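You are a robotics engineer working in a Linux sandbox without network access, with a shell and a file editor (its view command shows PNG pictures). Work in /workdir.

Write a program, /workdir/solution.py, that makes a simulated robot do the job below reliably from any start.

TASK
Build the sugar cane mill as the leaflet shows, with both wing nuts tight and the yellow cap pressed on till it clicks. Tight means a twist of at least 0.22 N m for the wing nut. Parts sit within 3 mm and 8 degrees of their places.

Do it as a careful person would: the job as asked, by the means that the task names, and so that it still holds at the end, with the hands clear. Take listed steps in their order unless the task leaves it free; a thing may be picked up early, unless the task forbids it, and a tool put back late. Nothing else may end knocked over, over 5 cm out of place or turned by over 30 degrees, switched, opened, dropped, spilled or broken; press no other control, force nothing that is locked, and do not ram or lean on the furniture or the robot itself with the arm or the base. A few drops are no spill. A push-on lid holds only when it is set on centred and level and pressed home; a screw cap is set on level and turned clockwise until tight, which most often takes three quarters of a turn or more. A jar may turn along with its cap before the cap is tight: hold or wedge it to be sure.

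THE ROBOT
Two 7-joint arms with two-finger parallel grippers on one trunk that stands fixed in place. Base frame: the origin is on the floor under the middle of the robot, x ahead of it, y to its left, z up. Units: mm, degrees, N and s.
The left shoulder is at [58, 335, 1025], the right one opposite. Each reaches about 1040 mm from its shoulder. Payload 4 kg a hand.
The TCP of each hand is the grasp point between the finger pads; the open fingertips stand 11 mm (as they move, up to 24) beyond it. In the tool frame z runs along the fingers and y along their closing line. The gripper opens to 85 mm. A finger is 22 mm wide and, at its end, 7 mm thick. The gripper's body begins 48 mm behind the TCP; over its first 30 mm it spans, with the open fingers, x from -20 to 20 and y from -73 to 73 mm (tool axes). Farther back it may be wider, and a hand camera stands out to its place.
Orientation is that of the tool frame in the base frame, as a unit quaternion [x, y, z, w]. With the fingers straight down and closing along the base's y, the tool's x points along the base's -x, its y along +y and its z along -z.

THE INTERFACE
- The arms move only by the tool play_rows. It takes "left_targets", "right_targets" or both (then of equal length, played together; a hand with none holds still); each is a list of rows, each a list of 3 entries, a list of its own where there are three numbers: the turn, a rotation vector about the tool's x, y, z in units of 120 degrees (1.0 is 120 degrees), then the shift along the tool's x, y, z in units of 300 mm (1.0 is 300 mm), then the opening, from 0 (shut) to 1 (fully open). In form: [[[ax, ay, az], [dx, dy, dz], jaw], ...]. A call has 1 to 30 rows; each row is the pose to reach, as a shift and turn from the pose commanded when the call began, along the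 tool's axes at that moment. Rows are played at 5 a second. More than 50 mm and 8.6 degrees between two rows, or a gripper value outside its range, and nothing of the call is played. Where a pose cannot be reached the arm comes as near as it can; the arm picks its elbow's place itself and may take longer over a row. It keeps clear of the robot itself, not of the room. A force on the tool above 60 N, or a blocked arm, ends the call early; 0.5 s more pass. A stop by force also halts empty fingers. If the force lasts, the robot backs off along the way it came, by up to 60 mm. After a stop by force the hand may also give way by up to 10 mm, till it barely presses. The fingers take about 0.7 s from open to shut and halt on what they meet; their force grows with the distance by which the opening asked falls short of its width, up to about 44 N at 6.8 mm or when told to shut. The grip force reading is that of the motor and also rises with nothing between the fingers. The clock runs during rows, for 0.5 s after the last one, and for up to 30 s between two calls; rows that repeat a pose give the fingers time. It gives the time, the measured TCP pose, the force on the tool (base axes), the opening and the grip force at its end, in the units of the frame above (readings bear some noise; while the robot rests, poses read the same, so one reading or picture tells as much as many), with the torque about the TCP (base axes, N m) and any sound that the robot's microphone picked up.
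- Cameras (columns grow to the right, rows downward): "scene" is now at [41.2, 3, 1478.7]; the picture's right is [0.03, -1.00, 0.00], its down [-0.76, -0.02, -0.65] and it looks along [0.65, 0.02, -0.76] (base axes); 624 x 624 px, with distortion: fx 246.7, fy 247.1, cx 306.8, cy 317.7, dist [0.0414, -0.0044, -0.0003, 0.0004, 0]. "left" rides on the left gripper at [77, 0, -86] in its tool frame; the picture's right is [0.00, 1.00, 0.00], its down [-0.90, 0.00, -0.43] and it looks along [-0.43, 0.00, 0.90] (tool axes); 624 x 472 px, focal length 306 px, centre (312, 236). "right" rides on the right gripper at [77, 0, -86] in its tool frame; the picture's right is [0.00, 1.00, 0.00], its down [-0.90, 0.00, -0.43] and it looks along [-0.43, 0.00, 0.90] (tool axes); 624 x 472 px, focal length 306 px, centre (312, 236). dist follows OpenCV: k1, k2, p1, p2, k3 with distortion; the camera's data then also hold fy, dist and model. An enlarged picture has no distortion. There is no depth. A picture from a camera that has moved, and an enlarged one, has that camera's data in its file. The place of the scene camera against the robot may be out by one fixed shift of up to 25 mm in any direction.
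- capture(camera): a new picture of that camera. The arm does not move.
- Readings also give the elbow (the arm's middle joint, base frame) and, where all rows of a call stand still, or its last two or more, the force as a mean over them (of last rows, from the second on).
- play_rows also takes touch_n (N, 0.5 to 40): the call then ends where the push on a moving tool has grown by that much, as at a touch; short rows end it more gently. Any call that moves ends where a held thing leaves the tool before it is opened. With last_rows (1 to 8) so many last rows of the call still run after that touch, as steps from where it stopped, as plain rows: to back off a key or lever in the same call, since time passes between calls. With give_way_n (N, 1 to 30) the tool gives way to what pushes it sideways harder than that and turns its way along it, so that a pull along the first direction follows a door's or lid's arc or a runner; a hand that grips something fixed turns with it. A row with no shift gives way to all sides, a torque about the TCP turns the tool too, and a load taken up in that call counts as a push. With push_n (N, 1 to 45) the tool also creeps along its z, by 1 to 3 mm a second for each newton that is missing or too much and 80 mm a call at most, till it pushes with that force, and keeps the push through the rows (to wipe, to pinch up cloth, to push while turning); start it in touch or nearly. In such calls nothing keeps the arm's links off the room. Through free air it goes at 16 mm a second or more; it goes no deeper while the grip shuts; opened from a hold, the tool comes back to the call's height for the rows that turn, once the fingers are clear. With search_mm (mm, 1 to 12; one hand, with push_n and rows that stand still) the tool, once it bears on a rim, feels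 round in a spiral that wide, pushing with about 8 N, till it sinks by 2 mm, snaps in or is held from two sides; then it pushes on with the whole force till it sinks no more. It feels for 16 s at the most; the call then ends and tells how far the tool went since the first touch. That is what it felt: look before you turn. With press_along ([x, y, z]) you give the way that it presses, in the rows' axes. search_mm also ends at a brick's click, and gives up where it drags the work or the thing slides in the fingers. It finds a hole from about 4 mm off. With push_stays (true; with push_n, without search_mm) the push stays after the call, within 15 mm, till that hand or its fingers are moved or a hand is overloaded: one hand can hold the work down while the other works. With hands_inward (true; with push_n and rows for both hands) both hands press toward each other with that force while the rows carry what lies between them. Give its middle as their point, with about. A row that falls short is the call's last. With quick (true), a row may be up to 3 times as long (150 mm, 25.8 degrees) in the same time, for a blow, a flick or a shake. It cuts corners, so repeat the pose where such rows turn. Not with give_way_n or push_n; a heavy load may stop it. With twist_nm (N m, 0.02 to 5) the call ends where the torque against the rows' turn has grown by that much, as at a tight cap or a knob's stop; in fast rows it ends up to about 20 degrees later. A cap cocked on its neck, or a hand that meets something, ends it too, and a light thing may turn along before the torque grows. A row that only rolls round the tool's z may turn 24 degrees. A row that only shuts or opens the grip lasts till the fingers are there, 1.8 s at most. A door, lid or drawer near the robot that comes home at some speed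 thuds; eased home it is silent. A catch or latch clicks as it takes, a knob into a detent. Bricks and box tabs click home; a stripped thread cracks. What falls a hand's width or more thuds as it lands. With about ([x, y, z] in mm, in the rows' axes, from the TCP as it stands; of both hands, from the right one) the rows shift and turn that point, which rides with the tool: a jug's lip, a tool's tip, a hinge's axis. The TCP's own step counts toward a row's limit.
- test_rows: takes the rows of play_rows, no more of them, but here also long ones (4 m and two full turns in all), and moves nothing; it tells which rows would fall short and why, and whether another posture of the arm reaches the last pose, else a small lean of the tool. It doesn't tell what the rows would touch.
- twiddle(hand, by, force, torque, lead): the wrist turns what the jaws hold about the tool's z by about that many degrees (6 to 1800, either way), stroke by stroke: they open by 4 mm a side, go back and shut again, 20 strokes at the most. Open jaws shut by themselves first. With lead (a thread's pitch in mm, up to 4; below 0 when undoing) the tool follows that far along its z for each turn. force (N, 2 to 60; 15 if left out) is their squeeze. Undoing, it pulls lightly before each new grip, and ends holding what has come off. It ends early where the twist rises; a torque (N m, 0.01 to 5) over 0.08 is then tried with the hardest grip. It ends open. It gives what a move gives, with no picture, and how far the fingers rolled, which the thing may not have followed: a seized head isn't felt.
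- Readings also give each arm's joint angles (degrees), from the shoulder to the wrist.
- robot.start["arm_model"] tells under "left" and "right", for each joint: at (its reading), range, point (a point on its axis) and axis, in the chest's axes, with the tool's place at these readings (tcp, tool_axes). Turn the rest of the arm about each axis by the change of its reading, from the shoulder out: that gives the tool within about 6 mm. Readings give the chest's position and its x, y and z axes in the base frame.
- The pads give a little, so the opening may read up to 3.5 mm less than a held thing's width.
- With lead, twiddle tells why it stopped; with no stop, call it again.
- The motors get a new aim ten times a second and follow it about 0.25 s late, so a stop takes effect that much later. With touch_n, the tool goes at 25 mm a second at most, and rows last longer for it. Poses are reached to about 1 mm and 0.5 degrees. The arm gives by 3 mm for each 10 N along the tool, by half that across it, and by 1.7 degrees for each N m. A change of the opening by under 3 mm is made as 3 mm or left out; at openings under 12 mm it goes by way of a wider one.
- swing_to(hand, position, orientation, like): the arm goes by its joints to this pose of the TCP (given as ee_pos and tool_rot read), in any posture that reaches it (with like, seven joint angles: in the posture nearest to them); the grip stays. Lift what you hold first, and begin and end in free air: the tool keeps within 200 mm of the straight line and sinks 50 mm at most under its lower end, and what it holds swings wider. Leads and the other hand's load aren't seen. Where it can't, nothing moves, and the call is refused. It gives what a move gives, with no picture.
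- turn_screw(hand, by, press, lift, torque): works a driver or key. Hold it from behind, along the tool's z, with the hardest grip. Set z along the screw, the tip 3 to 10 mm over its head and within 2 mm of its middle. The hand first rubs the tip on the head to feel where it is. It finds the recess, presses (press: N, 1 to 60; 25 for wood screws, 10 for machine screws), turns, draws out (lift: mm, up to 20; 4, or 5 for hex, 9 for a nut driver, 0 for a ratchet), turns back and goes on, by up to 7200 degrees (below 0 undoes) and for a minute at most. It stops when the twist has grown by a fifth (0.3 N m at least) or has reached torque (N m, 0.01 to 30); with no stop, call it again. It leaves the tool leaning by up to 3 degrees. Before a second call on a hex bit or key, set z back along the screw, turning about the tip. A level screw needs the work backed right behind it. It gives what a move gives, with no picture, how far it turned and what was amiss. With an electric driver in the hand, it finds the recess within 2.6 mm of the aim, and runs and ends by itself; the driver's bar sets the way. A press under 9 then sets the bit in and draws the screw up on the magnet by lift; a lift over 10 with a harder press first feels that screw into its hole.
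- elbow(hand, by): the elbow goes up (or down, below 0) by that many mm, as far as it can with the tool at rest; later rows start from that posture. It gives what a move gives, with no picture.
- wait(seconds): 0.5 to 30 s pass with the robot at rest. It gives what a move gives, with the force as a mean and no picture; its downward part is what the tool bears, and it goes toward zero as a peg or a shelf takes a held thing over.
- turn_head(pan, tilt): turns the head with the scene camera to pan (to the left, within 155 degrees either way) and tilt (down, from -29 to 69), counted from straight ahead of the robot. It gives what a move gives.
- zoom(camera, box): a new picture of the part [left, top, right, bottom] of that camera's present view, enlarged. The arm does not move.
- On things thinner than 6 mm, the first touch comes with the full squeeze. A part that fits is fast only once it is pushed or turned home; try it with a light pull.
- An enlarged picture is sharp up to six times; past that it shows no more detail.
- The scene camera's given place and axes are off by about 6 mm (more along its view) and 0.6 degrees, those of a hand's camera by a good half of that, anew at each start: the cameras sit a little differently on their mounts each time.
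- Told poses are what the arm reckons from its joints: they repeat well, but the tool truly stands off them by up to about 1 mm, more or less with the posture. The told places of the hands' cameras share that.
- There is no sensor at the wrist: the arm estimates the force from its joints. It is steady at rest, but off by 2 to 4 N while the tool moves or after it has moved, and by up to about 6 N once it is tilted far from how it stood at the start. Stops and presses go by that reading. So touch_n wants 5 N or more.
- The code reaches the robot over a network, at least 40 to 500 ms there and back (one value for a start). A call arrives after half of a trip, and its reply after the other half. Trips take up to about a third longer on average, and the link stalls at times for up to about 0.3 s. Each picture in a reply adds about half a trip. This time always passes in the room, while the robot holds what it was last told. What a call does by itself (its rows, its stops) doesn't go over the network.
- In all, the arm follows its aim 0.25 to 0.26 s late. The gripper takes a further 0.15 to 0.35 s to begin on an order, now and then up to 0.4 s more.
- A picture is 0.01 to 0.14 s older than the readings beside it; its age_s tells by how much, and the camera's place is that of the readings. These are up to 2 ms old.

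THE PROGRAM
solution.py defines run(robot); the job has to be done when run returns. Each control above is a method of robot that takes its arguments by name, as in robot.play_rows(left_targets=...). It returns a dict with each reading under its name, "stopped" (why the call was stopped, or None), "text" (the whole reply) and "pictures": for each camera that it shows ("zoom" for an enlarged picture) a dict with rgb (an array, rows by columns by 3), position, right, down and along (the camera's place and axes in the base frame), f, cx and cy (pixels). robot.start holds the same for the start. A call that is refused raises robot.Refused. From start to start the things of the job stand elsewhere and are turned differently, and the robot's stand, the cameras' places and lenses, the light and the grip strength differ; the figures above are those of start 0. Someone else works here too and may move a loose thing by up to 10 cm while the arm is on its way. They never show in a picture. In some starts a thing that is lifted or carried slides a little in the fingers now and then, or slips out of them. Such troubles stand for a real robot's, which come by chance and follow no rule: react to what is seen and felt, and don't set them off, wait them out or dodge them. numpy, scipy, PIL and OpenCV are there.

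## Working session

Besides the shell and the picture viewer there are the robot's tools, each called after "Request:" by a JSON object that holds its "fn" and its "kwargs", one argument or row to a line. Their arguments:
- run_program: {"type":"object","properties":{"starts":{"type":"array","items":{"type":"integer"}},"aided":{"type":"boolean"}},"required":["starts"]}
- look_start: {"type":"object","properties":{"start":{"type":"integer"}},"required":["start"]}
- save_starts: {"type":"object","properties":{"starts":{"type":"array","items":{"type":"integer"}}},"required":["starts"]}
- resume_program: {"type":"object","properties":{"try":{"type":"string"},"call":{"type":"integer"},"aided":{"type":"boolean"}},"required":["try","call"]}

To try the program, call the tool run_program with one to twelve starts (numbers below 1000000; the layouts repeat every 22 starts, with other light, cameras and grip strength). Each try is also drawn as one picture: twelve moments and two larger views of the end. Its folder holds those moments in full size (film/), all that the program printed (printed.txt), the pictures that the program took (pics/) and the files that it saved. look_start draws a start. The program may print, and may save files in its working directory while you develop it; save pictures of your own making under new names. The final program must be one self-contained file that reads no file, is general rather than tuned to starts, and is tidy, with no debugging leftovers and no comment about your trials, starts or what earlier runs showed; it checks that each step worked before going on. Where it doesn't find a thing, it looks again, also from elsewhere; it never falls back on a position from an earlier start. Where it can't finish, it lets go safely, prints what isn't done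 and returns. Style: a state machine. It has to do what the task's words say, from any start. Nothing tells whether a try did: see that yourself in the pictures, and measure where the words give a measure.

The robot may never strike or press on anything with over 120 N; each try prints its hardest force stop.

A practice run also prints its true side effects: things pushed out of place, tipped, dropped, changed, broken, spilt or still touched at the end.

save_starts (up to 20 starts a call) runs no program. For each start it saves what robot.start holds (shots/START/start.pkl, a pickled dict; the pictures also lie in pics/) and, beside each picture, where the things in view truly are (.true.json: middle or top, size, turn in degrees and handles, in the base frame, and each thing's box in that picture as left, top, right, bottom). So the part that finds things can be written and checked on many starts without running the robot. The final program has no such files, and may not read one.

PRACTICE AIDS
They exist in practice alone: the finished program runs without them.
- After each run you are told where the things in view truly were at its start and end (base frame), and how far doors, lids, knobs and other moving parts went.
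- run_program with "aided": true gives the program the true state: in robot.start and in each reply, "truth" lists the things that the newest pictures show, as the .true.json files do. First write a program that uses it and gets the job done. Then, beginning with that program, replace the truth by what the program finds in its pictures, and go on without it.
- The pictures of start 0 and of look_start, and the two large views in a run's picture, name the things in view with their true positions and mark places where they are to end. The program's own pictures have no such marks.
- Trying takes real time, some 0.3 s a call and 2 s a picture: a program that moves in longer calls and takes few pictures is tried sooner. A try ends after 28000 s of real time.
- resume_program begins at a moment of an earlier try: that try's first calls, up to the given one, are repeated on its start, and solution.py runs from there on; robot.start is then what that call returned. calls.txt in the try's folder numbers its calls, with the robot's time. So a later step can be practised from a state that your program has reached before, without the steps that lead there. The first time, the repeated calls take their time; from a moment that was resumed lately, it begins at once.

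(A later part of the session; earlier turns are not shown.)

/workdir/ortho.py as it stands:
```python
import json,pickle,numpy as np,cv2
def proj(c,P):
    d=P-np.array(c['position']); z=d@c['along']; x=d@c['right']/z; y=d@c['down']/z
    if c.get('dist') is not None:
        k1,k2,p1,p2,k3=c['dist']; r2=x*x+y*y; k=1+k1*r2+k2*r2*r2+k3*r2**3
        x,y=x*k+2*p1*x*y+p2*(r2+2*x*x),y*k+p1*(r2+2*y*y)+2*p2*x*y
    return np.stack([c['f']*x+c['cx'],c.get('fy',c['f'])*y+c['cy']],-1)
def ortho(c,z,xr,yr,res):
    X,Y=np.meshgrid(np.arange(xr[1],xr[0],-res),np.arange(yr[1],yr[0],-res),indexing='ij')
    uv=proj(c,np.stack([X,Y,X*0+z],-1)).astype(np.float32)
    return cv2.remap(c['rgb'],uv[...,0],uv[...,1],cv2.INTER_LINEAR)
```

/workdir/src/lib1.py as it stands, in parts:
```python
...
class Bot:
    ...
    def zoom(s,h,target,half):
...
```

View /workdir/v/a.png

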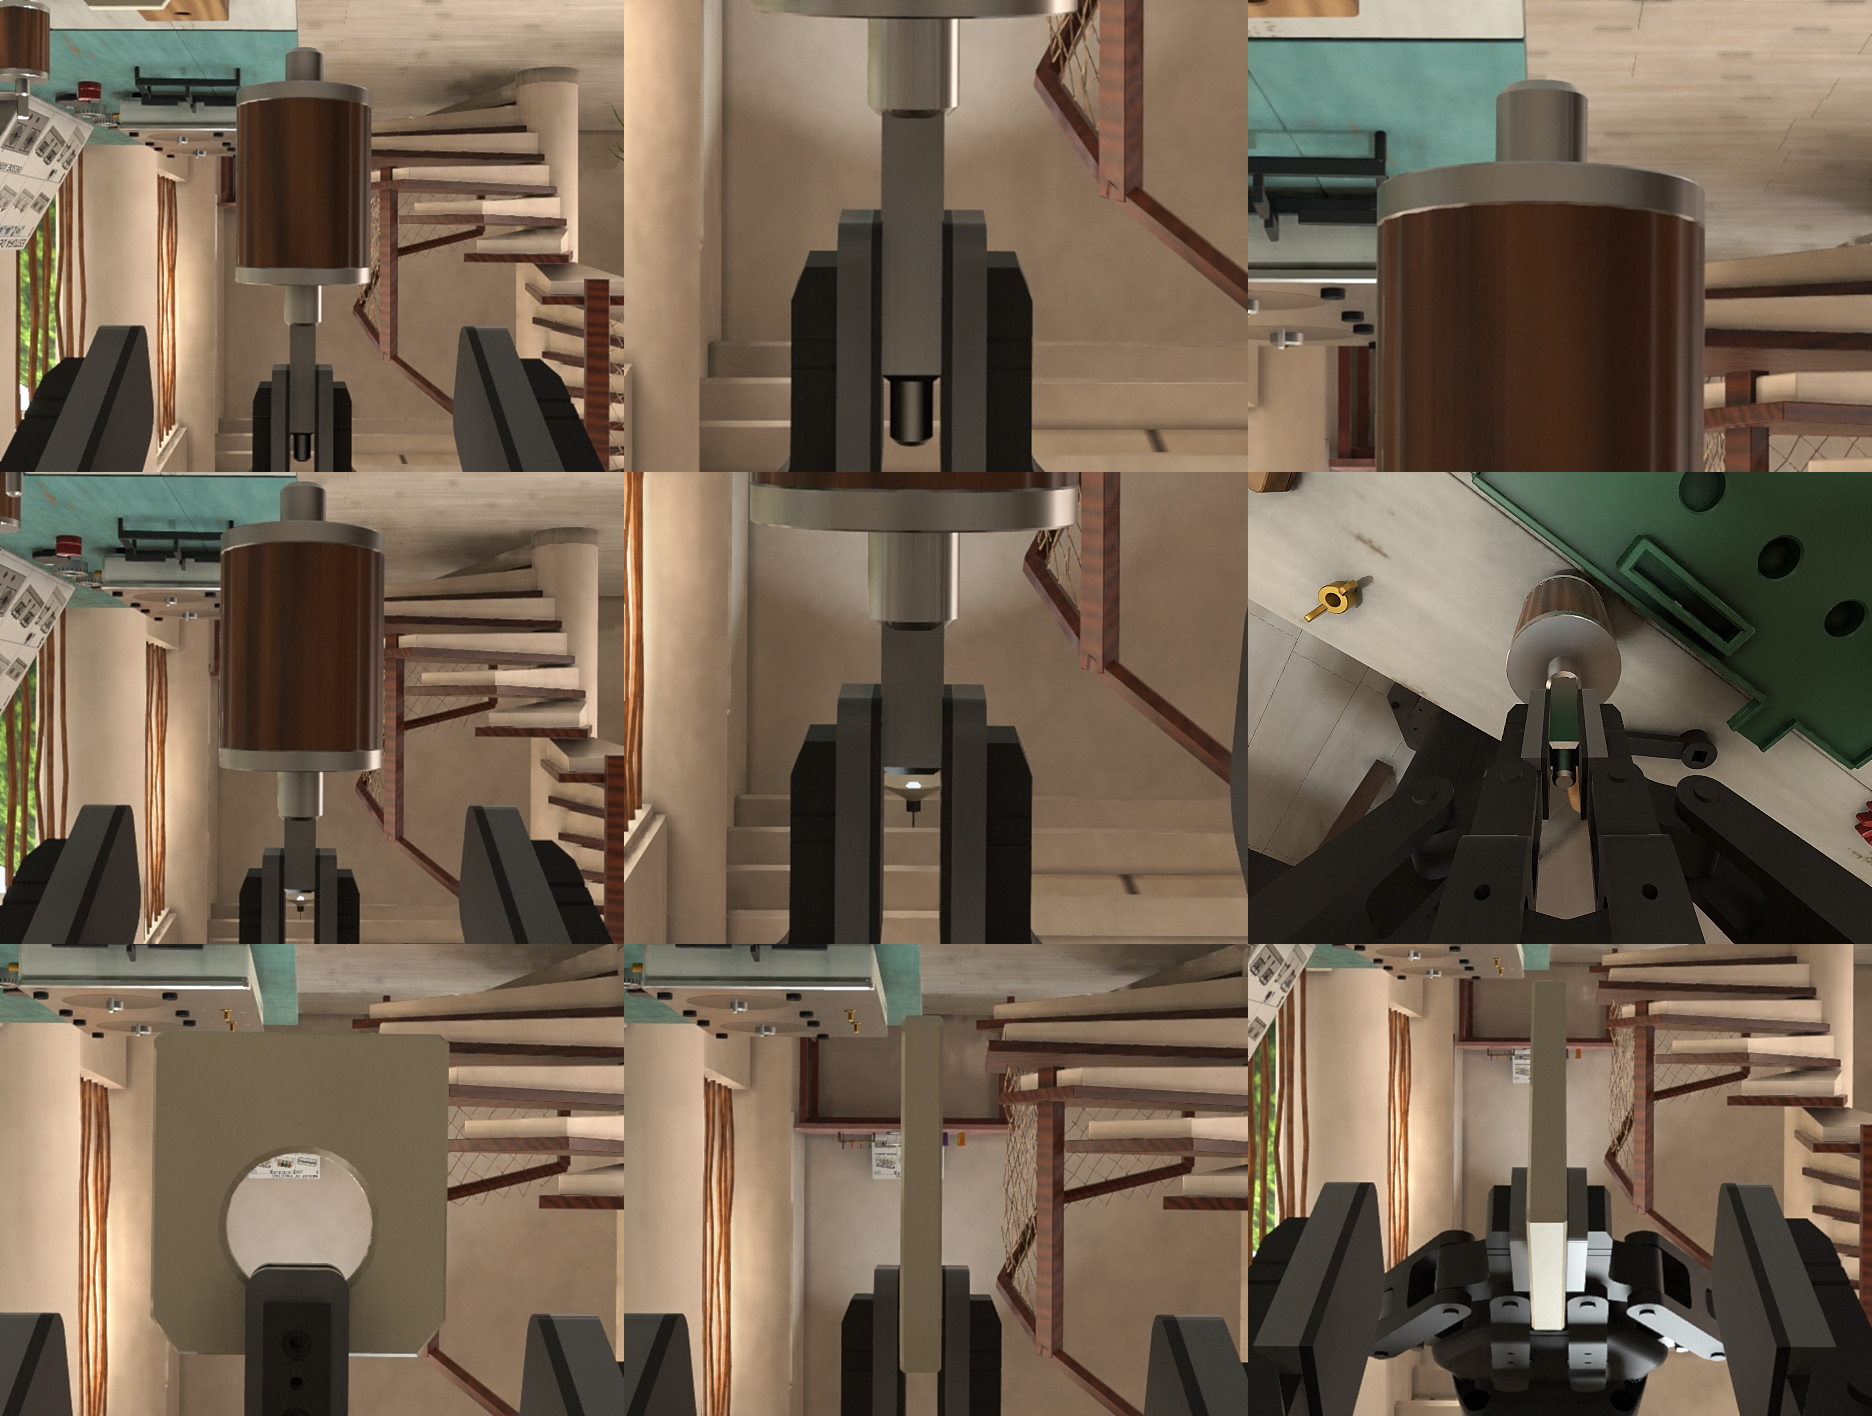

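```bash
cd /workdir; cat > src/a_geom.py <<'E'
"""Builds the table-top sugar cane mill of the leaflet with two arms.

Every part has a small CAD model.  Parts are found by colour, measured by fitting the
models' edges to pictures, and put in place under force control.  Units: mm, degrees, N.
"""
import itertools

import cv2
import numpy as np
from scipy.ndimage import gaussian_filter1d
from scipy.optimize import least_squares
from scipy.spatial import ConvexHull
from scipy.spatial.transform import Rotation

# ------------------------------------------------------------------ poses

UP = np.array([0.0, 0.0, 1.0])


def unit(v):
    return v / np.linalg.norm(v, axis=-1, keepdims=True)


def wrap(angle, period=360.0):
    return (angle + period / 2) % period - period / 2


def pose(position=(0, 0, 0), rotation=None):
    T = np.eye(4)
    T[:3, 3] = position
    if rotation is not None:
        T[:3, :3] = rotation
    return T


def shift(x=0.0, y=0.0, z=0.0):
    return pose((x, y, z))


def turn(axis, angle):
    i, j = {"x": (1, 2), "y": (2, 0), "z": (0, 1)}[axis]
    T = np.eye(4)
    T[i, i] = T[j, j] = np.cos(np.radians(angle))
    T[j, i] = np.sin(np.radians(angle))
    T[i, j] = -T[j, i]
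    return T


def inv(T):
    return pose(-T[:3, :3].T @ T[:3, 3], T[:3, :3].T)


def apply(T, points):
    return np.asarray(points, float) @ T[:3, :3].T + T[:3, 3]


def from_twist(twist):
    """The pose of [shift in mm, rotation vector in degrees]."""
    return pose(twist[:3], Rotation.from_rotvec(twist[3:], degrees=True).as_matrix())


def to_twist(T):
    return np.r_[T[:3, 3], Rotation.from_matrix(T[:3, :3]).as_rotvec(degrees=True)]


def yaw_of(T):
    return np.degrees(np.arctan2(T[1, 0] - T[0, 1], T[0, 0] + T[1, 1]))


def lean_of(T):
    return np.degrees(np.arccos(np.clip(T[2, 2], -1, 1)))


def bearing(v):
    return np.degrees(np.arctan2(v[1], v[0]))


def apart(A, B):
    """The distance and the angle between two poses."""
    twist = to_twist(inv(A) @ B)
    return np.linalg.norm(twist[:3]), np.linalg.norm(twist[3:])


def between(A, B, share):
    return A @ from_twist(share * to_twist(inv(A) @ B))


def hand_pose(position, heading=0.0, tilt=0.0):
    """Fingers down, the camera on the side of `heading`, the fingers leaning that way by `tilt`."""
    return pose(position) @ turn("z", heading) @ turn("y", -tilt) @ turn("x", 180)


# ------------------------------------------------------------------ shapes

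def circle(radius, count=40):
    a = np.linspace(0, 2 * np.pi, count, endpoint=False)
    return radius * np.c_[np.cos(a), np.sin(a)]


def rectangle(x0, x1, y0, y1):
    return np.array([[x0, y0], [x1, y0], [x1, y1], [x0, y1]], float)


def rounded(half_x, half_y, radius):
    a = np.radians(np.linspace(0, 90, 5))
    arc = np.c_[half_x - radius + radius * np.cos(a), half_y - radius + radius * np.sin(a)]
    half = np.r_[arc, arc[::-1] * [-1, 1]]
    return np.r_[half, -half]


def inset(polygon, by):
    """An anticlockwise polygon with its sides moved inward."""
    along = unit(np.roll(polygon, -1, 0) - polygon)
    after = np.c_[-along[:, 1], along[:, 0]]
    before = np.roll(after, 1, 0)
    return polygon + by * (before + after) / (1 + np.sum(before * after, 1))[:, None]


def at_height(polygon, z):
    return np.c_[polygon, np.full(len(polygon), float(z))]


def corners(x0, x1, y0, y1, z0, z1):
    return np.array(list(itertools.product((x0, x1), (y0, y1), (z0, z1))), float)


class Solid:
    """A convex body."""

    def __init__(self, points):
        hull = ConvexHull(points)
        self.points = hull.points[hull.vertices]
        self.planes = np.unique(hull.equations.round(5), axis=0)

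    def gap(self, points):
        """How far the points lie outside (never overestimated); below 0 inside."""
        return (points @ self.planes[:, :3].T + self.planes[:, 3]).max(1)

    def chord(self, eye, points, grow=0.0):
        """The length of each line of sight that runs inside the body."""
        a = self.planes[:, :3] @ eye + self.planes[:, 3] - grow
        slope = (points - eye) @ self.planes[:, :3].T
        t = -a / np.where(np.abs(slope) < 1e-9, 1e-9, slope)
        enters = np.where(slope <= -1e-9, t, 0).max(1)
        leaves = np.minimum(np.where(slope > -1e-9, t, 1).min(1), 1)
        return np.maximum(leaves - np.maximum(enters, 0), 0) * np.linalg.norm(points - eye, axis=1)


class Shape:
    """Convex bodies, the points of their sharp edges, and round surfaces, whose outline moves with the eye."""

    def __init__(self, pitch):
        self.pitch = pitch
        self.solids, self.rounds = [], []
        self.points, self.tangents, self.sunk = np.zeros((0, 3)), np.zeros((0, 3)), np.zeros(0)

    def _add(self, points, tangents, sunk):
        self.points = np.r_[self.points, points]
        self.tangents = np.r_[self.tangents, tangents]
        self.sunk = np.r_[self.sunk, np.full(len(points), float(sunk))]

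    def line(self, a, b, sunk=0.0):
        a, b = np.asarray(a, float), np.asarray(b, float)
        count = int(round(np.linalg.norm(b - a) / self.pitch))
        if count:
            share = (np.arange(count)[:, None] + 0.5) / count
            self._add(a + share * (b - a), np.tile(unit(b - a), (count, 1)), sunk)

    def loop(self, points, sunk=0.0):
        for a, b in zip(points, np.roll(points, -1, 0)):
            self.line(a, b, sunk)

    def ring(self, radius, z, place=np.eye(4), sunk=0.0):
        """A circular edge; `sunk` is its depth inside a body that has no hole of its own."""
        way = circle(1.0, max(24, int(2 * np.pi * radius / self.pitch)))
        self._add(apply(place, at_height(radius * way, z)),
                  at_height(way[:, ::-1] * [-1, 1], 0) @ place[:3, :3].T, sunk)

    def lathe(self, profile, x=0.0, y=0.0, rings=None):
        """A convex turned body from (radius, z) pairs; `rings` picks the sharp ones."""
        self.solids.append(Solid(np.vstack([at_height(circle(r) + [x, y], z) for r, z in profile])))
        for k in range(len(profile)) if rings is None else rings:
            self.ring(*profile[k], shift(x, y))
        for (r0, z0), (r1, z1) in zip(profile, profile[1:]):
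            count = int((z1 - z0) / self.pitch) if z1 - z0 > 2 else 0
            for share in (np.arange(count) + 0.5) / max(count, 1):
                self.rounds.append((x, y, z0 + share * (z1 - z0), r0 + share * (r1 - r0), (r1 - r0) / (z1 - z0)))

    def prism(self, polygon, z0, z1, below=0.0, above=0.0, place=np.eye(4), pieces=None):
        """An upright polygon with chamfered rims; `pieces` are its convex parts if it is not convex."""
        def layers(outline):
            steps = [(below, z0)] + [(0, z0 + below)] * (below > 0) + [(0, z1 - above)] * (above > 0) + [(above, z1)]
            return [apply(place, at_height(inset(outline, by), z)) for by, z in steps]

        for layer in layers(polygon):
            self.loop(layer)
        for corner in polygon:
            self.line(*apply(place, [[*corner, z0 + below], [*corner, z1 - above]]))
        for piece in [polygon] if pieces is None else pieces:
            self.solids.append(Solid(np.vstack(layers(piece))))

    def block(self, points):
        """A body that hides and collides, but whose edges are not looked for."""
        self.solids.append(Solid(points))

    def hull_points(self):
        return np.vstack([solid.points for solid in self.solids])

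    def edges_from(self, eye):
        """The edge points and their tangents that an eye (in the shape's frame) sees."""
        points, tangents, sunk = [self.points], [self.tangents], [self.sunk]
        if self.rounds:
            x, y, z, r, slope = np.array(self.rounds).T
            towards = np.arctan2(eye[1] - y, eye[0] - x)
            cosine = (r + slope * (eye[2] - z)) / np.maximum(np.hypot(eye[0] - x, eye[1] - y), 1e-6)
            seen = np.abs(cosine) < 0.97
            for side in (-1, 1):
                a = towards + side * np.arccos(np.clip(cosine, -1, 1))
                points.append(np.c_[x + r * np.cos(a), y + r * np.sin(a), z][seen])
                tangents.append(unit(np.c_[slope * np.cos(a), slope * np.sin(a), np.ones_like(a)])[seen])
                sunk.append(np.zeros(seen.sum()))
        points, tangents, sunk = np.vstack(points), np.vstack(tangents), np.concatenate(sunk)
        free = np.ones(len(points), bool)
        for solid in self.solids:
            free[free] = solid.chord(eye, points[free], -0.05) < 0.25 + 1.7 * sunk[free]
        return points[free], tangents[free]
E
cat > src/c_vision.py <<'E'


# ------------------------------------------------------------------ pictures and edge fits

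class View:
    """A picture with its camera.  `mount` corrects the told place of the camera, in the camera's frame."""

    def __init__(self, picture, mount=np.eye(4)):
        self.rgb = np.ascontiguousarray(picture["rgb"], np.uint8)
        axes = np.array([picture["right"], picture["down"], picture["along"]], float).T
        self.told = pose(picture["position"], Rotation.from_matrix(axes).as_matrix())
        self.pose = self.told @ mount
        self.focal = np.array([picture["f"], picture.get("fy", picture["f"])], float)
        self.centre = np.array([picture["cx"], picture["cy"]], float) - 0.5
        self.distortion = None if picture.get("dist") is None else np.array(picture["dist"], float)
        self.size = np.array(self.rgb.shape[1::-1])
        self.log = np.log(self.rgb.astype(np.float32) + 24)
        self.blockers = []
        self._maps = None

    @property
    def eye(self):
        return self.pose[:3, 3]

    def project(self, points):
        local = (np.asarray(points, float) - self.eye) @ self.pose[:3, :3]
        xy = local[..., :2] / np.maximum(local[..., 2:], 1.0)
        if self.distortion is not None:
            r2 = np.minimum(np.sum(xy ** 2, -1, keepdims=True), 4.0)
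            xy = xy * (1 + self.distortion[0] * r2 + self.distortion[1] * r2 ** 2)
        return xy * self.focal + self.centre

    def ground(self, pixels, z):
        """Where the rays of these pixels meet the level z."""
        xy = straight = (np.asarray(pixels, float) - self.centre) / self.focal
        if self.distortion is not None:
            for _ in range(6):
                r2 = np.sum(xy ** 2, -1, keepdims=True)
                xy = straight / (1 + self.distortion[0] * r2 + self.distortion[1] * r2 ** 2)
        rays = np.concatenate([xy, np.ones_like(xy[..., :1])], -1) @ self.pose[:3, :3].T
        return self.eye + rays * (z - self.eye[2]) / np.minimum(rays[..., 2:], -1e-3)

    def shows(self, pixels, border=3):
        return np.all((pixels >= border) & (pixels <= self.size - 1 - border), -1)

    def scale(self, point):
        """Pixels per mm at that point."""
        return self.focal[0] / max((point - self.eye) @ self.pose[:3, 2], 1.0)

    def unhidden(self, points, others=()):
        free = np.ones(len(points), bool)
        for shape, place in list(self.blockers) + list(others):
            back = inv(place)
            eye, local = apply(back, self.eye), apply(back, points)
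            for solid in shape.solids:
                free[free] = solid.chord(eye, local[free], 0.4) < 1.2
        return free

    def edges(self, shape, place, others=(), most=900):
        """The visible edge points of a placed shape, in the shape's frame."""
        points, tangents = shape.edges_from(apply(inv(place), self.eye))
        keep = np.flatnonzero(self.shows(self.project(apply(place, points))))
        keep = keep[self.unhidden(apply(place, points[keep]), others)]
        if len(keep) > most:
            keep = keep[np.linspace(0, len(keep) - 1, most).astype(int)]
        return points[keep], tangents[keep]

    def noise(self):
        return self.edge_maps()[1]

    def edge_maps(self):
        """For a weak and a strong threshold and for 8 directions: the distance to the nearest edge."""
        if self._maps is None:
            smooth = cv2.GaussianBlur(self.log, (0, 0), 1.0)
            gx = cv2.Sobel(smooth, cv2.CV_32F, 1, 0, scale=1 / 8)
            gy = cv2.Sobel(smooth, cv2.CV_32F, 0, 1, scale=1 / 8)
            xx, xy, yy = (gx * gx).mean(2), (gx * gy).mean(2), (gy * gy).mean(2)
            angle = 0.5 * np.arctan2(2 * xy, xx - yy)
            strength = np.sqrt(0.5 * (xx + yy + np.hypot(xx - yy, 2 * xy)))
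            floor = max(float(np.percentile(strength, 35)), 0.0025)
            gain = 100 * np.minimum(strength / floor, 300)
            thin = cv2.Canny((gain * np.cos(angle)).astype(np.int16), (gain * np.sin(angle)).astype(np.int16),
                             300, 300, L2gradient=True) > 0
            maps = np.empty((2, 8) + thin.shape, np.float32)
            for way in range(8):
                aligned = thin & (np.abs(wrap(np.degrees(angle) - 22.5 * way, 180)) < 22.5)
                for level, least in enumerate((3, 9)):
                    gaps = np.uint8(~(aligned & (strength > least * floor)))
                    maps[level, way] = cv2.distanceTransform(gaps, cv2.DIST_L2, 3)
            self._maps = maps, floor
        return self._maps

    def normals(self, points, tangents):
        pixels = self.project(points)
        along = self.project(points + 0.1 * tangents) - pixels
        along /= np.maximum(np.linalg.norm(along, axis=-1, keepdims=True), 1e-9)
        return pixels, along[..., ::-1] * [1, -1]

    def steps_across(self, pixels, normals, reach):
        """The edges on each normal within `reach` pixels: their offsets, and weights from 0 to 1."""
        span = np.arange(-reach - 3, reach + 4, dtype=np.float32)
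        profile = 0
        for side in (-1.5, 0.0, 1.5):
            middle = pixels + side * normals[:, ::-1] * [1, -1]
            grid = (middle[:, None] + span[None, :, None] * normals[:, None]).astype(np.float32)
            profile = profile + cv2.remap(self.log, grid, None, cv2.INTER_CUBIC, borderMode=cv2.BORDER_REPLICATE)
        slope = np.sqrt(np.mean(gaussian_filter1d(profile / 3, 0.9, axis=1, order=1) ** 2, 2))
        left, mid, right = slope[:, 2:-4], slope[:, 3:-3], slope[:, 4:-2]
        offsets = span[3:-3] + np.clip(0.5 * (right - left) / np.maximum(2 * mid - left - right, 1e-9), -1, 1)
        weights = mid ** 2 / (mid ** 2 + (3.5 * self.noise()) ** 2)
        return offsets, np.where((mid > left) & (mid >= right), weights, 0)


class Fit:
    """A fitted pose; `score` is the share of the model's visible edges that the pictures bear out."""

    def __init__(self, place, score, count, matches=()):
        self.pose, self.score, self.count, self.matches = place, score, count, matches


def moved(place, frame, twist):
    return frame @ from_twist(twist) @ inv(frame) @ place


def search(views, shape, place, spread, frame=None, others=(), keep=1):
    """A wide search round `place`: `spread` bounds the six shifts and turns in `frame`.  Gives the best poses."""
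    frame = pose(place[:3, 3]) if frame is None else frame
    spread = np.array(spread, float)
    data = []
    for view in views:
        points, tangents = view.edges(shape, place, others, 260)
        if len(points):
            local = inv(frame) @ place
            data.append((view, apply(local, points), tangents @ local[:3, :3].T, view.scale(frame[:3, 3])))
    if not data:
        return [place]

    def scores(twists, blur):
        spin = frame[:3, :3] @ Rotation.from_rotvec(twists[:, 3:], degrees=True).as_matrix()
        total = 0
        for view, points, tangents, scale in data:
            world = points @ spin.transpose(0, 2, 1) + apply(frame, twists[:, :3])[:, None]
            pixels, normals = view.normals(world, tangents @ spin.transpose(0, 2, 1))
            way = np.rint(np.arctan2(normals[..., 1], normals[..., 0]) * 8 / np.pi).astype(int) % 8
            u, v = np.moveaxis(np.clip(np.rint(pixels).astype(int), 0, view.size - 1), -1, 0)
            gaps = view.edge_maps()[0][:, way, v, u] / max(blur * scale, 1.0)
            total = total + np.sum(np.mean(1 / (1 + gaps ** 2), 0) * view.shows(pixels, 0), 1)
        return total

    random = np.random.default_rng(0)
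    radius = np.median(np.linalg.norm(data[0][1], axis=1))
    per_mm = np.r_[np.ones(3), np.full(3, 57.3 / radius)]
    twists = random.uniform(-1, 1, (2500, 6)) * spread
    twists[0] = 0
    blur = np.clip(np.max(spread / per_mm) / 5, 0.5, 3.0)
    for _ in range(5):
        seeds = []
        for twist in twists[np.argsort(-scores(twists, blur))[:200]]:
            if len(seeds) < 10 and all(np.max(np.abs(twist - seed) / per_mm) > 0.7 * blur for seed in seeds):
                seeds.append(twist)
        jitter = random.normal(size=(len(seeds), 60, 6)) * np.minimum(0.7 * blur * per_mm, spread / 2)
        jitter[:, 0] = 0
        twists = np.clip((np.array(seeds)[:, None] + jitter).reshape(-1, 6), -spread, spread)
        blur = max(0.65 * blur, 0.25)
    return [moved(place, frame, seed) for seed in seeds[:keep]]


def refine(views, shape, place, sigma, frame=None, others=(), prior=None, reach=0.8):
    """Pulls the shape's edges onto the nearest edges of the pictures; `sigma` ties it to the pose `prior`."""
    prior = place if prior is None else prior
    frame = pose(prior[:3, 3]) if frame is None else frame
    stiffness = np.diag(1 / np.maximum(sigma, 1e-3) ** 2)
    twist = to_twist(inv(frame) @ place @ inv(prior) @ frame)
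    matches, support = [], np.zeros(0)
    for width in (reach, reach / 2, reach / 4, 0.0):
        place = moved(prior, frame, twist)
        found = []
        for view in views:
            points, tangents = view.edges(shape, place, others)
            if len(points) < 5:
                continue
            pixels, normals = view.normals(apply(place, points), tangents @ place[:3, :3].T)
            scale = view.scale(apply(place, points).mean(0))
            blur = max(width * scale, 0.1 * scale, 0.8)
            offsets, weights = view.steps_across(pixels, normals, int(3 * blur) + 2)
            slopes = np.stack([
                np.sum((view.project(apply(moved(prior, frame, twist + 0.01 * d), points)) - pixels) * normals, 1) / 0.01
                for d in np.eye(6)], 1)
            found.append((view, points, pixels, normals, offsets, weights, slopes, blur, scale))
        if not found:
            return Fit(place, 0.0, 0)
        step = np.zeros(6)
        for _ in range(5):
            lhs, rhs, matches, support = stiffness.copy(), -stiffness @ twist, [], []
            for view, points, pixels, normals, offsets, weights, slopes, blur, scale in found:
                miss = offsets - (slopes @ step)[:, None]
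                likely = weights * np.exp(-0.5 * (miss / blur) ** 2)
                best = np.arange(len(points)), likely.argmax(1)
                trust = likely[best] * min(1.0, 40 / len(points)) / (0.5 * blur) ** 2
                lhs += slopes.T @ (slopes * trust[:, None])
                rhs += slopes.T @ (trust * offsets[best])
                matches.append((view, points, pixels + normals * offsets[best][:, None], normals, trust))
                support.append((weights * np.exp(-0.5 * (miss / max(1.2, 0.2 * scale)) ** 2)).max(1))
            step = np.linalg.solve(lhs, rhs)
        twist, support = twist + step, np.concatenate(support)
    return Fit(moved(prior, frame, twist), float(support.mean()), len(support), matches)


def locate(views, shape, place, spread, frame=None, others=()):
    """The pose within about `spread` of `place` that fits the pictures best."""
    frame = pose(place[:3, 3]) if frame is None else frame
    seeds = search(views, shape, place, spread, frame, others, keep=3)
    fits = [refine(views, shape, seed, spread, frame, others, place) for seed in seeds]
    return max(fits, key=lambda fit: fit.score)
E
cat > dev.py <<'E'
import json,pickle,glob,os,sys
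import numpy as np, cv2
np.set_printoptions(precision=2,suppress=True,linewidth=170)
def load(*names):
    g=sys._getframe(1).f_globals
    for n in names: exec(compile(open(f'/workdir/src/{n}.py').read(),f'/workdir/src/{n}.py','exec'),g)
def pic(path):
    path=path.replace('.png','')
    d=json.load(open(path+'.json')); d['rgb']=cv2.imread(path+'.png')[...,::-1].copy(); return d
def overlay(view,items,k=2,others=(),crop=None):
    im=cv2.resize(view.rgb,None,fx=k,fy=k,interpolation=cv2.INTER_CUBIC)
    im=(255*(im/255.)**0.7).astype(np.uint8)
    allp=[]
    for n,(shape,place) in enumerate(items):
        p,t=view.edges(shape,place,others,most=99999)
        uv=(view.project(p@place[:3,:3].T+place[:3,3])+0.5)*k-0.5
        allp.append(uv)
        for u,v in uv: cv2.circle(im,(int(round(u*16)),int(round(v*16))),16,[(0,255,255),(255,0,255),(255,255,0),(255,128,0)][n%4],-1,cv2.LINE_AA,4)
    if crop is not None and len(np.vstack(allp)):
        a=np.vstack(allp);lo=np.maximum(a.min(0)-crop,0).astype(int);hi=(a.max(0)+crop).astype(int);im=im[lo[1]:hi[1],lo[0]:hi[0]]
    return im
def tile(ims,out,cols,size=None):
    if size: ims=[cv2.resize(i,None,fx=min(size[0]/i.shape[1],size[1]/i.shape[0]),fy=min(size[0]/i.shape[1],size[1]/i.shape[0]),interpolation=cv2.INTER_AREA) for i in ims]
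    w=max(i.shape[1] for i in ims);h=max(i.shape[0] for i in ims);rows=(len(ims)+cols-1)//cols
    S=np.zeros((h*rows,w*cols,3),np.uint8)
    for k,i in enumerate(ims): S[(k//cols)*h:(k//cols)*h+i.shape[0],(k%cols)*w:(k%cols)*w+i.shape[1]]=i
    cv2.imwrite(out,S[...,::-1])
E
cat > m1.py <<'E'
from dev import *
load('a_geom','c_vision')
import ortho
vs=[View(pic(f)) for f in sorted(glob.glob('runs/004_start0/pics/*zoom.png'))]
def orth(v,z,c,hx,hy,res):
    X,Y=np.meshgrid(np.arange(hx,-hx,-res)+c[0],np.arange(hy,-hy,-res)+c[1],indexing='ij')
    uv=v.project(np.stack([X,Y,X*0+z],-1)).astype(np.float32)
    im=cv2.remap(v.rgb,uv,None,cv2.INTER_CUBIC); im=(255*(im/255.)**0.6).astype(np.uint8)
    return im
# triangulate hole centres by hand
def tri(obs):
    A=np.zeros((3,3));b=np.zeros(3)
    for v,uv in obs:
        d=unit(v.ground(uv,700)-v.eye);M=np.eye(3)-np.outer(d,d);A+=M;b+=M@v.eye
    return np.linalg.solve(A,b)
F={int(os.path.basename(f)[:3]):v for f,v in zip(sorted(glob.glob('runs/004_start0/pics/*zoom.png')),vs)}
print(tri([(F[48],(300,249)),(F[55],(292,235.5))]),tri([(F[48],(228,310)),(F[55],(200,266))]),tri([(F[48],(371,189)),(F[55],(380,206))]))
print('stud top',tri([(F[48],(525,64)),(F[55],(554,38))]),'post top',tri([(F[48],(504,80)),(F[55],(530,79))]))
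print(F[24].ground((280.5,242),750),F[31].ground((290,214),750))
E
python3 m1.py
```

```text
[693.35  36.67 761.13] [693.06  90.59 761.43] [693.36 -16.83 762.41]
stud top [693.24 -78.64 868.8 ] post top [693.46 -78.93 844.58]
[691.31  43.98 750.  ] [688.14  41.46 750.  ]
```

```bash
cd /workdir; cat >> m1.py <<'E'
print('left',F[44].eye)
def grid(im,hx,hy,res):
    im=im.copy()
    for x in range(-150,151,10):
        r=int(round((hx-x)/res)); cv2.line(im,(0,r),(12,r),(255,255,0),1); cv2.putText(im,str(x),(14,r+4),0,0.38,(255,255,0),1)
        for y in range(-170,171,10): cv2.circle(im,(int(round((hy-y)/res)),r),1,(255,255,0),-1)
    for y in range(-170,171,10):
        r=int(round((hy-y)/res)); cv2.putText(im,str(y),(r-10,12),0,0.38,(255,255,0),1)
    return im
c=[693.3,36.8]
tile([grid(orth(F[44],762,c,100,175,0.2),100,175,0.2),grid(orth(F[55],762,c,100,175,0.2),100,175,0.2)[150:]],'v/a.png',1)
E
python3 m1.py
```

```text
[693.35  36.67 761.13] [693.06  90.59 761.43] [693.36 -16.83 762.41]
stud top [693.24 -78.64 868.8 ] post top [693.46 -78.93 844.58]
[691.31  43.98 750.  ] [688.14  41.46 750.  ]
left [ 698.2   24.8 1050.2]
```

View /workdir/v/a.png

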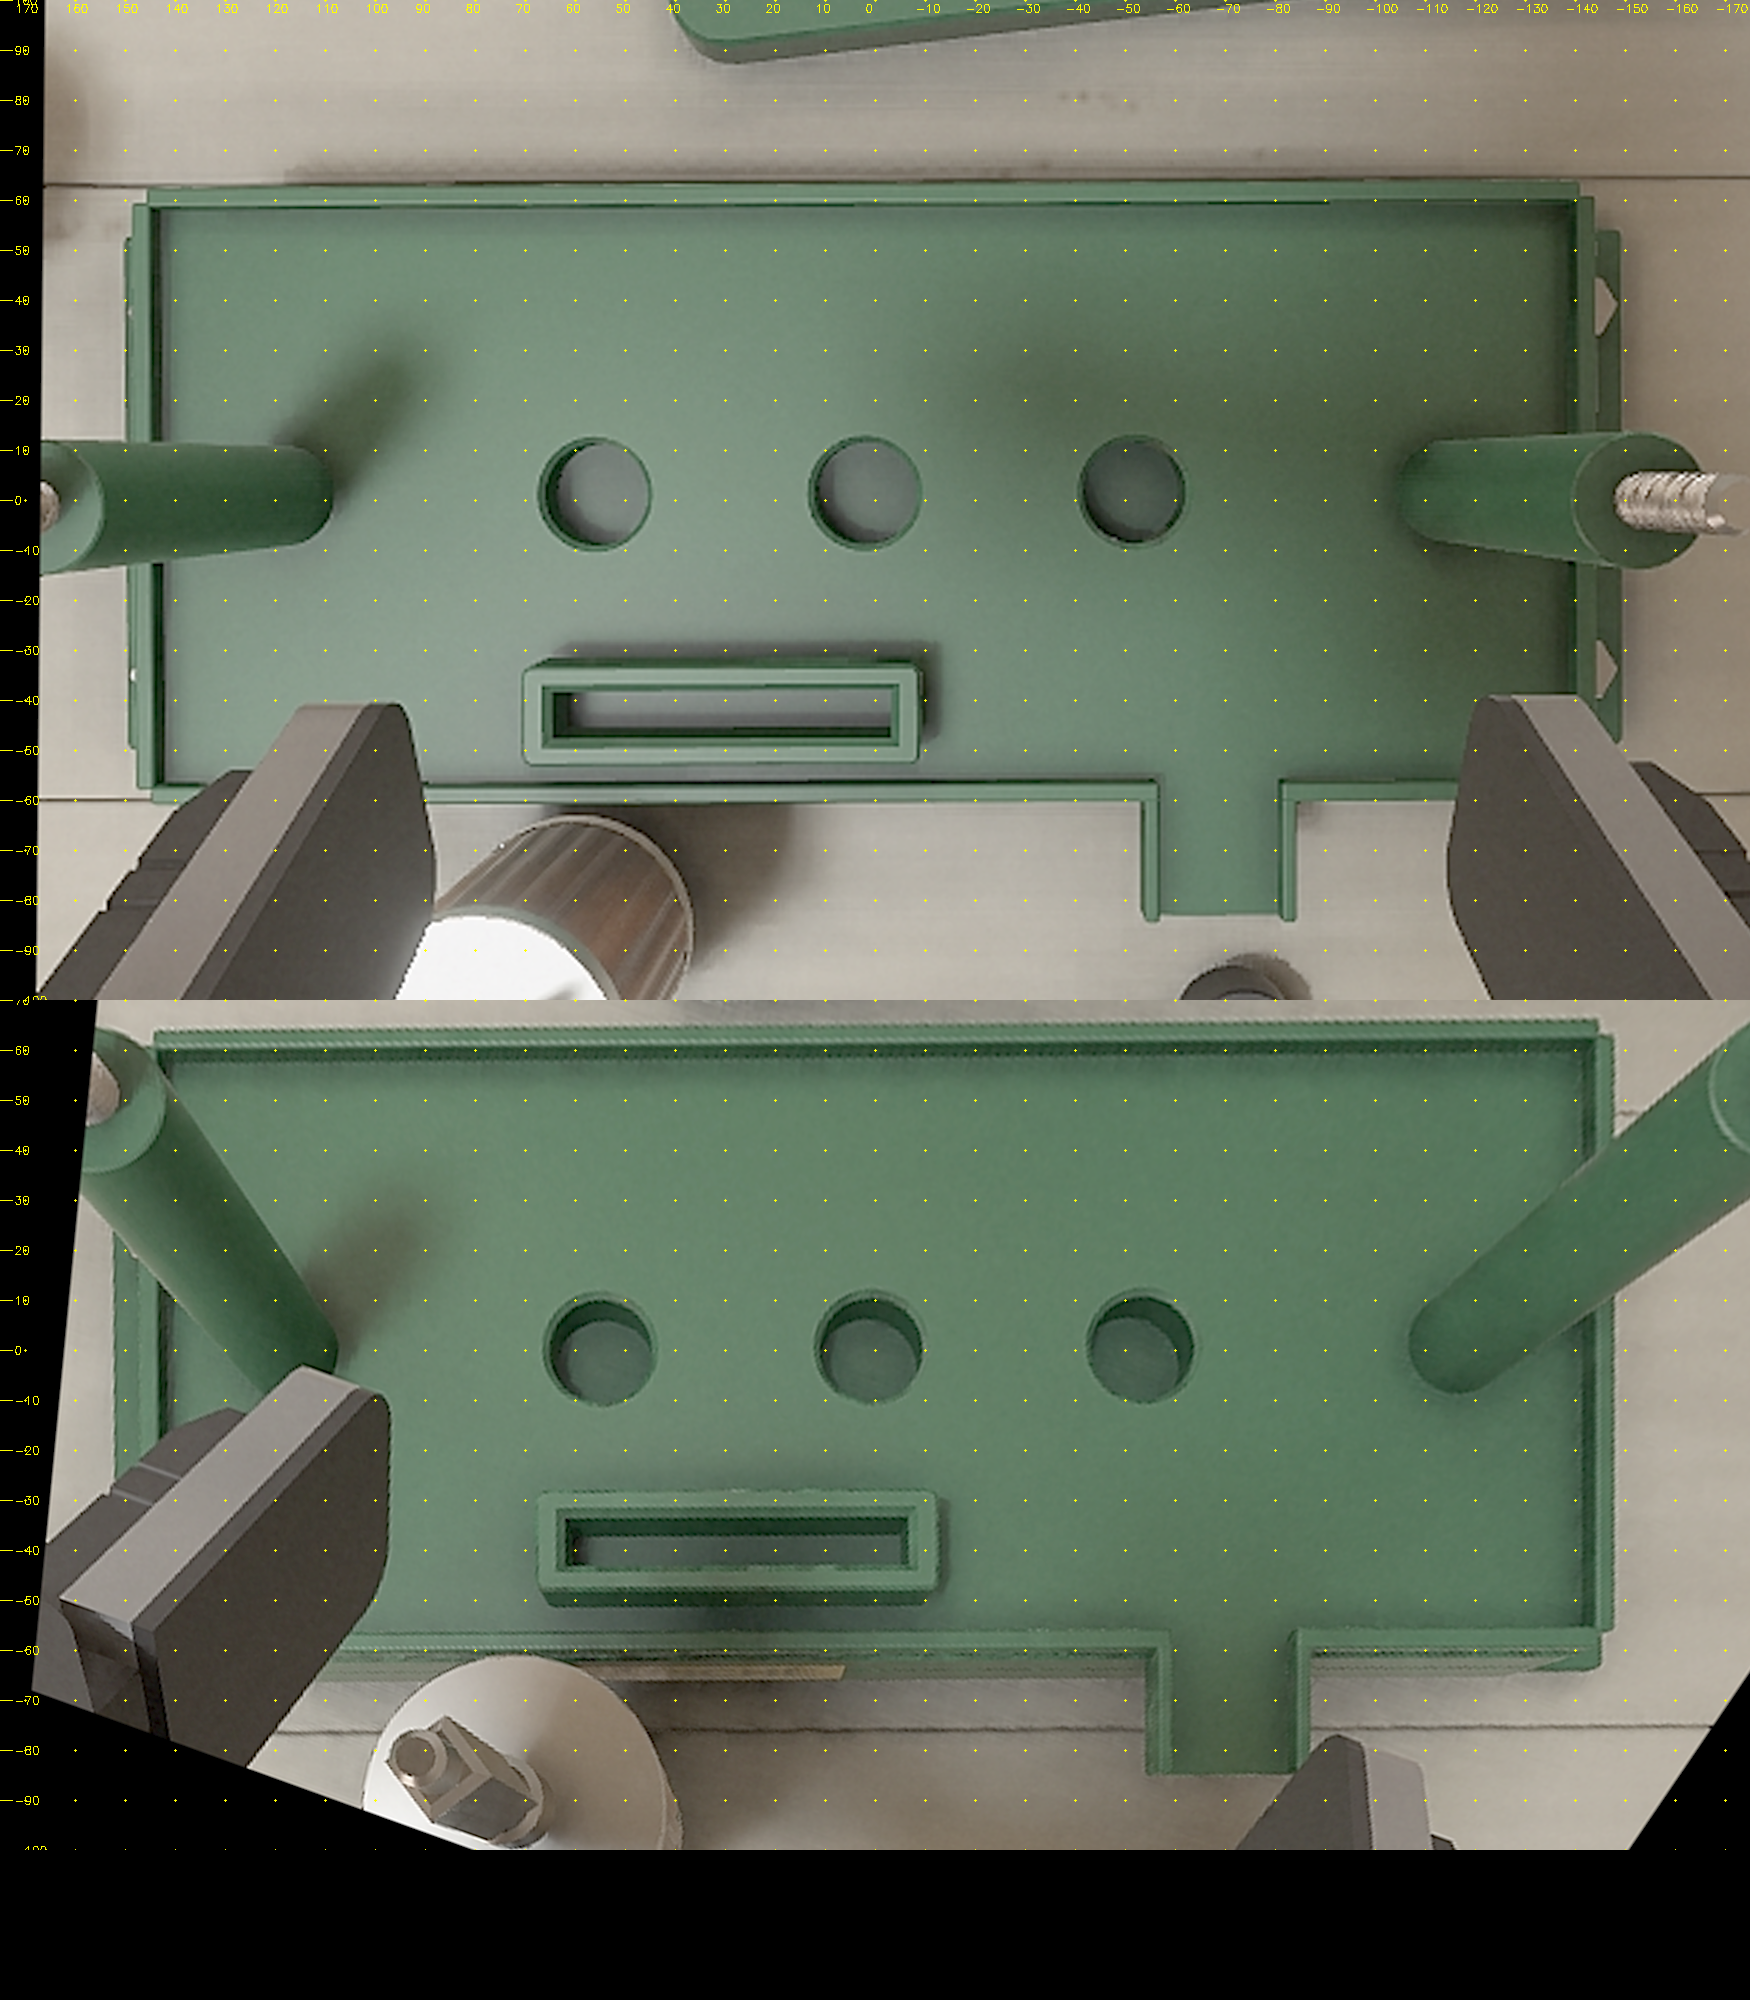

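```bash
cd /workdir; cat > pfit.py <<'E'
from dev import *
load('a_geom','c_vision')
from scipy.spatial import cKDTree
class Frozen(Shape):
    counts=None
    def __init__(s,pitch): Shape.__init__(s,pitch); s.k=0
    def cnt(s,n):
        if Frozen.rec: Frozen.counts.append(n); return n
        s.k+=1; return Frozen.counts[s.k-1]
    def line(self,a,b,sunk=0.0):
        a,b=np.asarray(a,float),np.asarray(b,float)
        count=self.cnt(int(round(np.linalg.norm(b-a)/self.pitch)))
        if count:
            share=(np.arange(count)[:,None]+0.5)/count
            self._add(a+share*(b-a),np.tile(unit(b-a),(count,1)),sunk)
    def ring(self,radius,z,place=np.eye(4),sunk=0.0):
        way=circle(1.0,self.cnt(max(24,int(2*np.pi*radius/self.pitch))))
        self._add(apply(place,at_height(radius*way,z)),at_height(way[:,::-1]*[-1,1],0)@place[:3,:3].T,sunk)
    def lathe(self,profile,x=0.0,y=0.0,rings=None):
        if Frozen.rec: self.solids.append(Solid(np.vstack([at_height(circle(r)+[x,y],z) for r,z in profile])))
        for k in range(len(profile)) if rings is None else rings: self.ring(*profile[k],shift(x,y))
        for (r0,z0),(r1,z1) in zip(profile,profile[1:]):
            count=self.cnt(int((z1-z0)/self.pitch) if z1-z0>2 else 0)
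            for share in (np.arange(count)+0.5)/max(count,1):
                self.rounds.append((x,y,z0+share*(z1-z0),r0+share*(r1-r0),(r1-r0)/(z1-z0)))
    def allpts(self,eye):
        P=[self.points]
        if self.rounds:
            x,y,z,r,slope=np.array(self.rounds).T
            tw=np.arctan2(eye[1]-y,eye[0]-x);c=(r+slope*(eye[2]-z))/np.maximum(np.hypot(eye[0]-x,eye[1]-y),1e-6)
            for side in(-1,1):
                a=tw+side*np.arccos(np.clip(c,-1,1));P.append(np.c_[x+r*np.cos(a),y+r*np.sin(a),z])
        return np.vstack(P)
class NS:
    def __init__(s,d): s.__dict__.update(d)
def pfit(make,par,free,views,poses,iters=4,psig=(3,3,3,2,2,2),reach=0.6,sig=0.7):
    par=dict(par);poses=list(poses);p0=np.array([par[k] for k in free],float);prior=list(poses)
    for it in range(iters):
        Frozen.rec=True;Frozen.counts=[];sh=make(NS(par),Frozen);Frozen.rec=False
        var=[make(NS({**par,k:par[k]+0.01}),Frozen) for k in free]
        n=len(free);H=np.zeros((n,n));g=np.zeros(n);sc=[]
        for i,v in enumerate(views):
            f=refine([v],sh,poses[i],np.array(psig,float),prior=prior[i],reach=reach);poses[i]=f.pose;sc.append(f.score)
            if not f.matches: continue
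            _,pts,tg,nr,tr=f.matches[0];eye=apply(inv(f.pose),v.eye);A=sh.allpts(eye)
            idx=cKDTree(A).query(pts)[1]
            base=v.project(apply(f.pose,A[idx]))
            J=np.stack([np.sum((v.project(apply(f.pose,s.allpts(eye)[idx]))-base)*nr,1)/0.01 for s in var],1)
            K=np.stack([np.sum((v.project(apply(f.pose@from_twist(0.01*d),A[idx]))-base)*nr,1)/0.01 for d in np.eye(6)],1)
            r=np.sum((tg-base)*nr,1)
            KK=K.T@(K*tr[:,None])+np.diag(1/np.array(psig,float)**2);KJ=K.T@(J*tr[:,None]);Kr=K.T@(tr*r)-to_twist(inv(prior[i])@f.pose)/np.array(psig,float)**2
            H+=J.T@(J*tr[:,None])-KJ.T@np.linalg.solve(KK,KJ);g+=J.T@(tr*r)-KJ.T@np.linalg.solve(KK,Kr)
        cur=np.array([par[k] for k in free],float)
        H+=np.eye(n)/sig**2;g+=(p0-cur)/sig**2
        d=np.linalg.solve(H,g)
        for k,x in zip(free,cur+d): par[k]=float(x)
    sd=np.sqrt(np.diag(np.linalg.inv(H)))
    print(', '.join(f'{k}={par[k]:.2f}({s:.2f})' for k,s in zip(free,sd)));print('scores',np.array(sc))
    return par,poses
E
cat > pmodels.py <<'E'
from pfit import *
def tip(w): return 11+np.sqrt(57.5**2-(37-(85.4-w)/2)**2)-44
def fingers(w):
    s=Shape(1.0);h=w/2;t=tip(w)
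    for g in(1,-1):
        s.block(corners(-11,11,g*h,g*(h+6.5),t-38,t))
        s.block(corners(-7.5,7.5,g*(h+5),g*(h+13.5),t-40,t-6))
        s.block(np.r_[corners(-13.5,13.5,g*(h+1),g*(h+32),t-58,t-46),corners(-9,9,g*(h+6),g*(h+14),t-34,t-33)])
        s.block(np.r_[corners(-19.5,19.5,g*(h+.5),g*(h+15),t-52,t-37),corners(-19.5,19.5,g*6,g*20,-85,-75)])
        s.block(np.r_[corners(-13.5,13.5,g*(h+18),g*(h+32),t-58,t-44),corners(-13.5,13.5,g*50,g*68,-88,-74)])
    return s
def tool_of(v): return v.told@inv(pose([77.3,0,-86.6],np.array([[0,1,0],[-0.9026,0,-0.4305],[-0.4305,0,0.9026]]).T))
def base(p,S=Shape):
    s=S(2.0)
    s.block(corners(-p.hx,p.hx,-p.hy,p.hy,-16,0))
    for y in(-p.pitch,0,p.pitch):
        s.ring(p.ho,0,shift(0,y)); s.ring(p.hi,-p.hd,shift(0,y),sunk=p.hd)
    for y in(-p.post,p.post):
        s.lathe([(p.pr,0),(p.pr,p.ph-.5),(p.pr-.5,p.ph)],0,y,rings=[0,2])
        s.lathe([(p.sr,p.ph),(p.sr,p.sh-p.sc),(p.sr-p.sc,p.sh)],0,y)
    R=lambda a,b:rectangle(p.sx-a,p.sx+a,p.sy-b,p.sy+b)
    s.prism(R(p.soa,p.sob),0,p.sz)
    s.loop(at_height(R(p.sma,p.smb),p.sz)); s.loop(at_height(R(p.sia,p.sib),p.sz-p.sd),sunk=p.sd)
    w=p.rw
    for r in[(p.hx-w,p.hx,-p.hy+w,p.hy-w),(-p.hx+w,p.hx-w,p.hy-w,p.hy),(-p.hx+w,p.hx-w,-p.hy,-p.hy+w),(-p.hx,-p.hx+w,p.spy+p.spw,p.hy-w),(-p.hx,-p.hx+w,-p.hy+w,p.spy-p.spw),
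             (-p.spx,-p.hx+w,p.spy+p.spw-w,p.spy+p.spw),(-p.spx,-p.hx+w,p.spy-p.spw,p.spy-p.spw+w)]:
        s.prism(rectangle(*r),0,p.rh)
    s.block(corners(-p.spx,-p.hx,p.spy-p.spw,p.spy+p.spw,-3,0))
    return s
BASE=dict(hx=60,hy=143,pitch=53.5,ho=11.2,hi=10.3,hd=0.9,post=116,pr=9.5,ph=83,sr=4,sh=107,sc=1,sx=-41,sy=26.75,soa=9.3,sob=38,sz=9,sma=5.8,smb=34,sia=4.5,sib=32.5,sd=1.5,rw=3,rh=6,spy=-70,spw=15,spx=83)
E
cat > m2.py <<'E'
from pmodels import *
fs=sorted(glob.glob('runs/004_start0/pics/*zoom.png'))
vs=[View(pic(f)) for f in fs]
for v in vs: v.blockers=[(fingers(85.3),tool_of(v))]
sh=base(NS(BASE));P=pose([693.3,36.8,762])@turn('z',0.4)
import time;t=time.time()
poses=[locate([v],sh,P,[4,4,4,.5,.5,1]).pose for v in vs];print(time.time()-t)
par,poses=pfit(base,BASE,[k for k in BASE if k not in('post',)],vs,poses,iters=8,sig=1.5)
for p in poses: print(to_twist(p))
pickle.dump((par,poses),open('v/base.pkl','wb'))
sh=base(NS(par))
tile([overlay(vs[i],[(sh,poses[i])],1.5) for i in(1,4,12,16)],'v/a.png',2)
E
python3 m2.py
```

```text
11.319779634475708
hx=60.34(0.05), hy=143.33(0.13), pitch=53.81(0.05), ho=11.49(0.02), hi=10.30(0.02), hd=1.32(0.13), pr=9.88(0.04), ph=81.69(0.38), sr=3.97(0.06), sh=105.97(0.31), sc=1.09(0.10), sx=-41.08(0.04), sy=27.03(0.05), soa=9.62(0.02), sob=38.06(0.06), sz=9.75(0.14), sma=6.08(0.02), smb=34.11(0.08), sia=4.54(0.02), sib=32.62(0.08), sd=1.06(0.14), rw=3.18(0.02), rh=5.18(0.07), spy=-69.99(0.08), spw=15.10(0.05), spx=83.94(0.19)
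scores [0.65 0.71 0.69 0.67 0.64 0.61 0.62 0.79 0.78 0.58 0.79 0.74 0.78 0.77 0.79 0.73 0.8  0.8  0.78 0.68]
[690.11  42.05 759.67  -0.89   0.59  -0.46]
[690.15  40.75 757.68   0.75  -1.09  -0.19]
[689.63  41.92 756.63   0.5    0.19  -0.26]
[688.85  42.39 758.66   0.95  -1.08  -0.38]
[690.93  40.83 763.84   0.39   0.01  -0.2 ]
[691.08  40.69 764.41   0.37   0.17  -0.26]
[690.57  41.04 758.97   0.08   0.36  -0.39]
[692.3   43.47 755.56   0.63   0.06  -0.14]
[691.94  43.83 754.21   0.03  -0.11  -0.19]
[694.36  39.85 762.93   0.77   0.1   -0.28]
[694.71  39.08 762.51  -0.37  -0.37   0.25]
[694.7   38.84 762.93  -0.38   0.32   0.2 ]
[692.92  36.1  762.41  -0.58  -0.17   0.24]
[692.93  35.79 763.54  -0.56   1.58   0.23]
[690.85  35.19 761.9   -0.66   0.02   0.33]
[690.87  34.86 762.18  -0.54   0.37   0.33]
[693.09  37.92 763.8   -0.55  -0.22   0.01]
[692.95  37.83 764.82  -0.59   0.14   0.03]
[694.16  42.35 761.98   0.31  -0.32   0.25]
[694.43  41.91 758.86  -0.77  -0.89   0.22]
```

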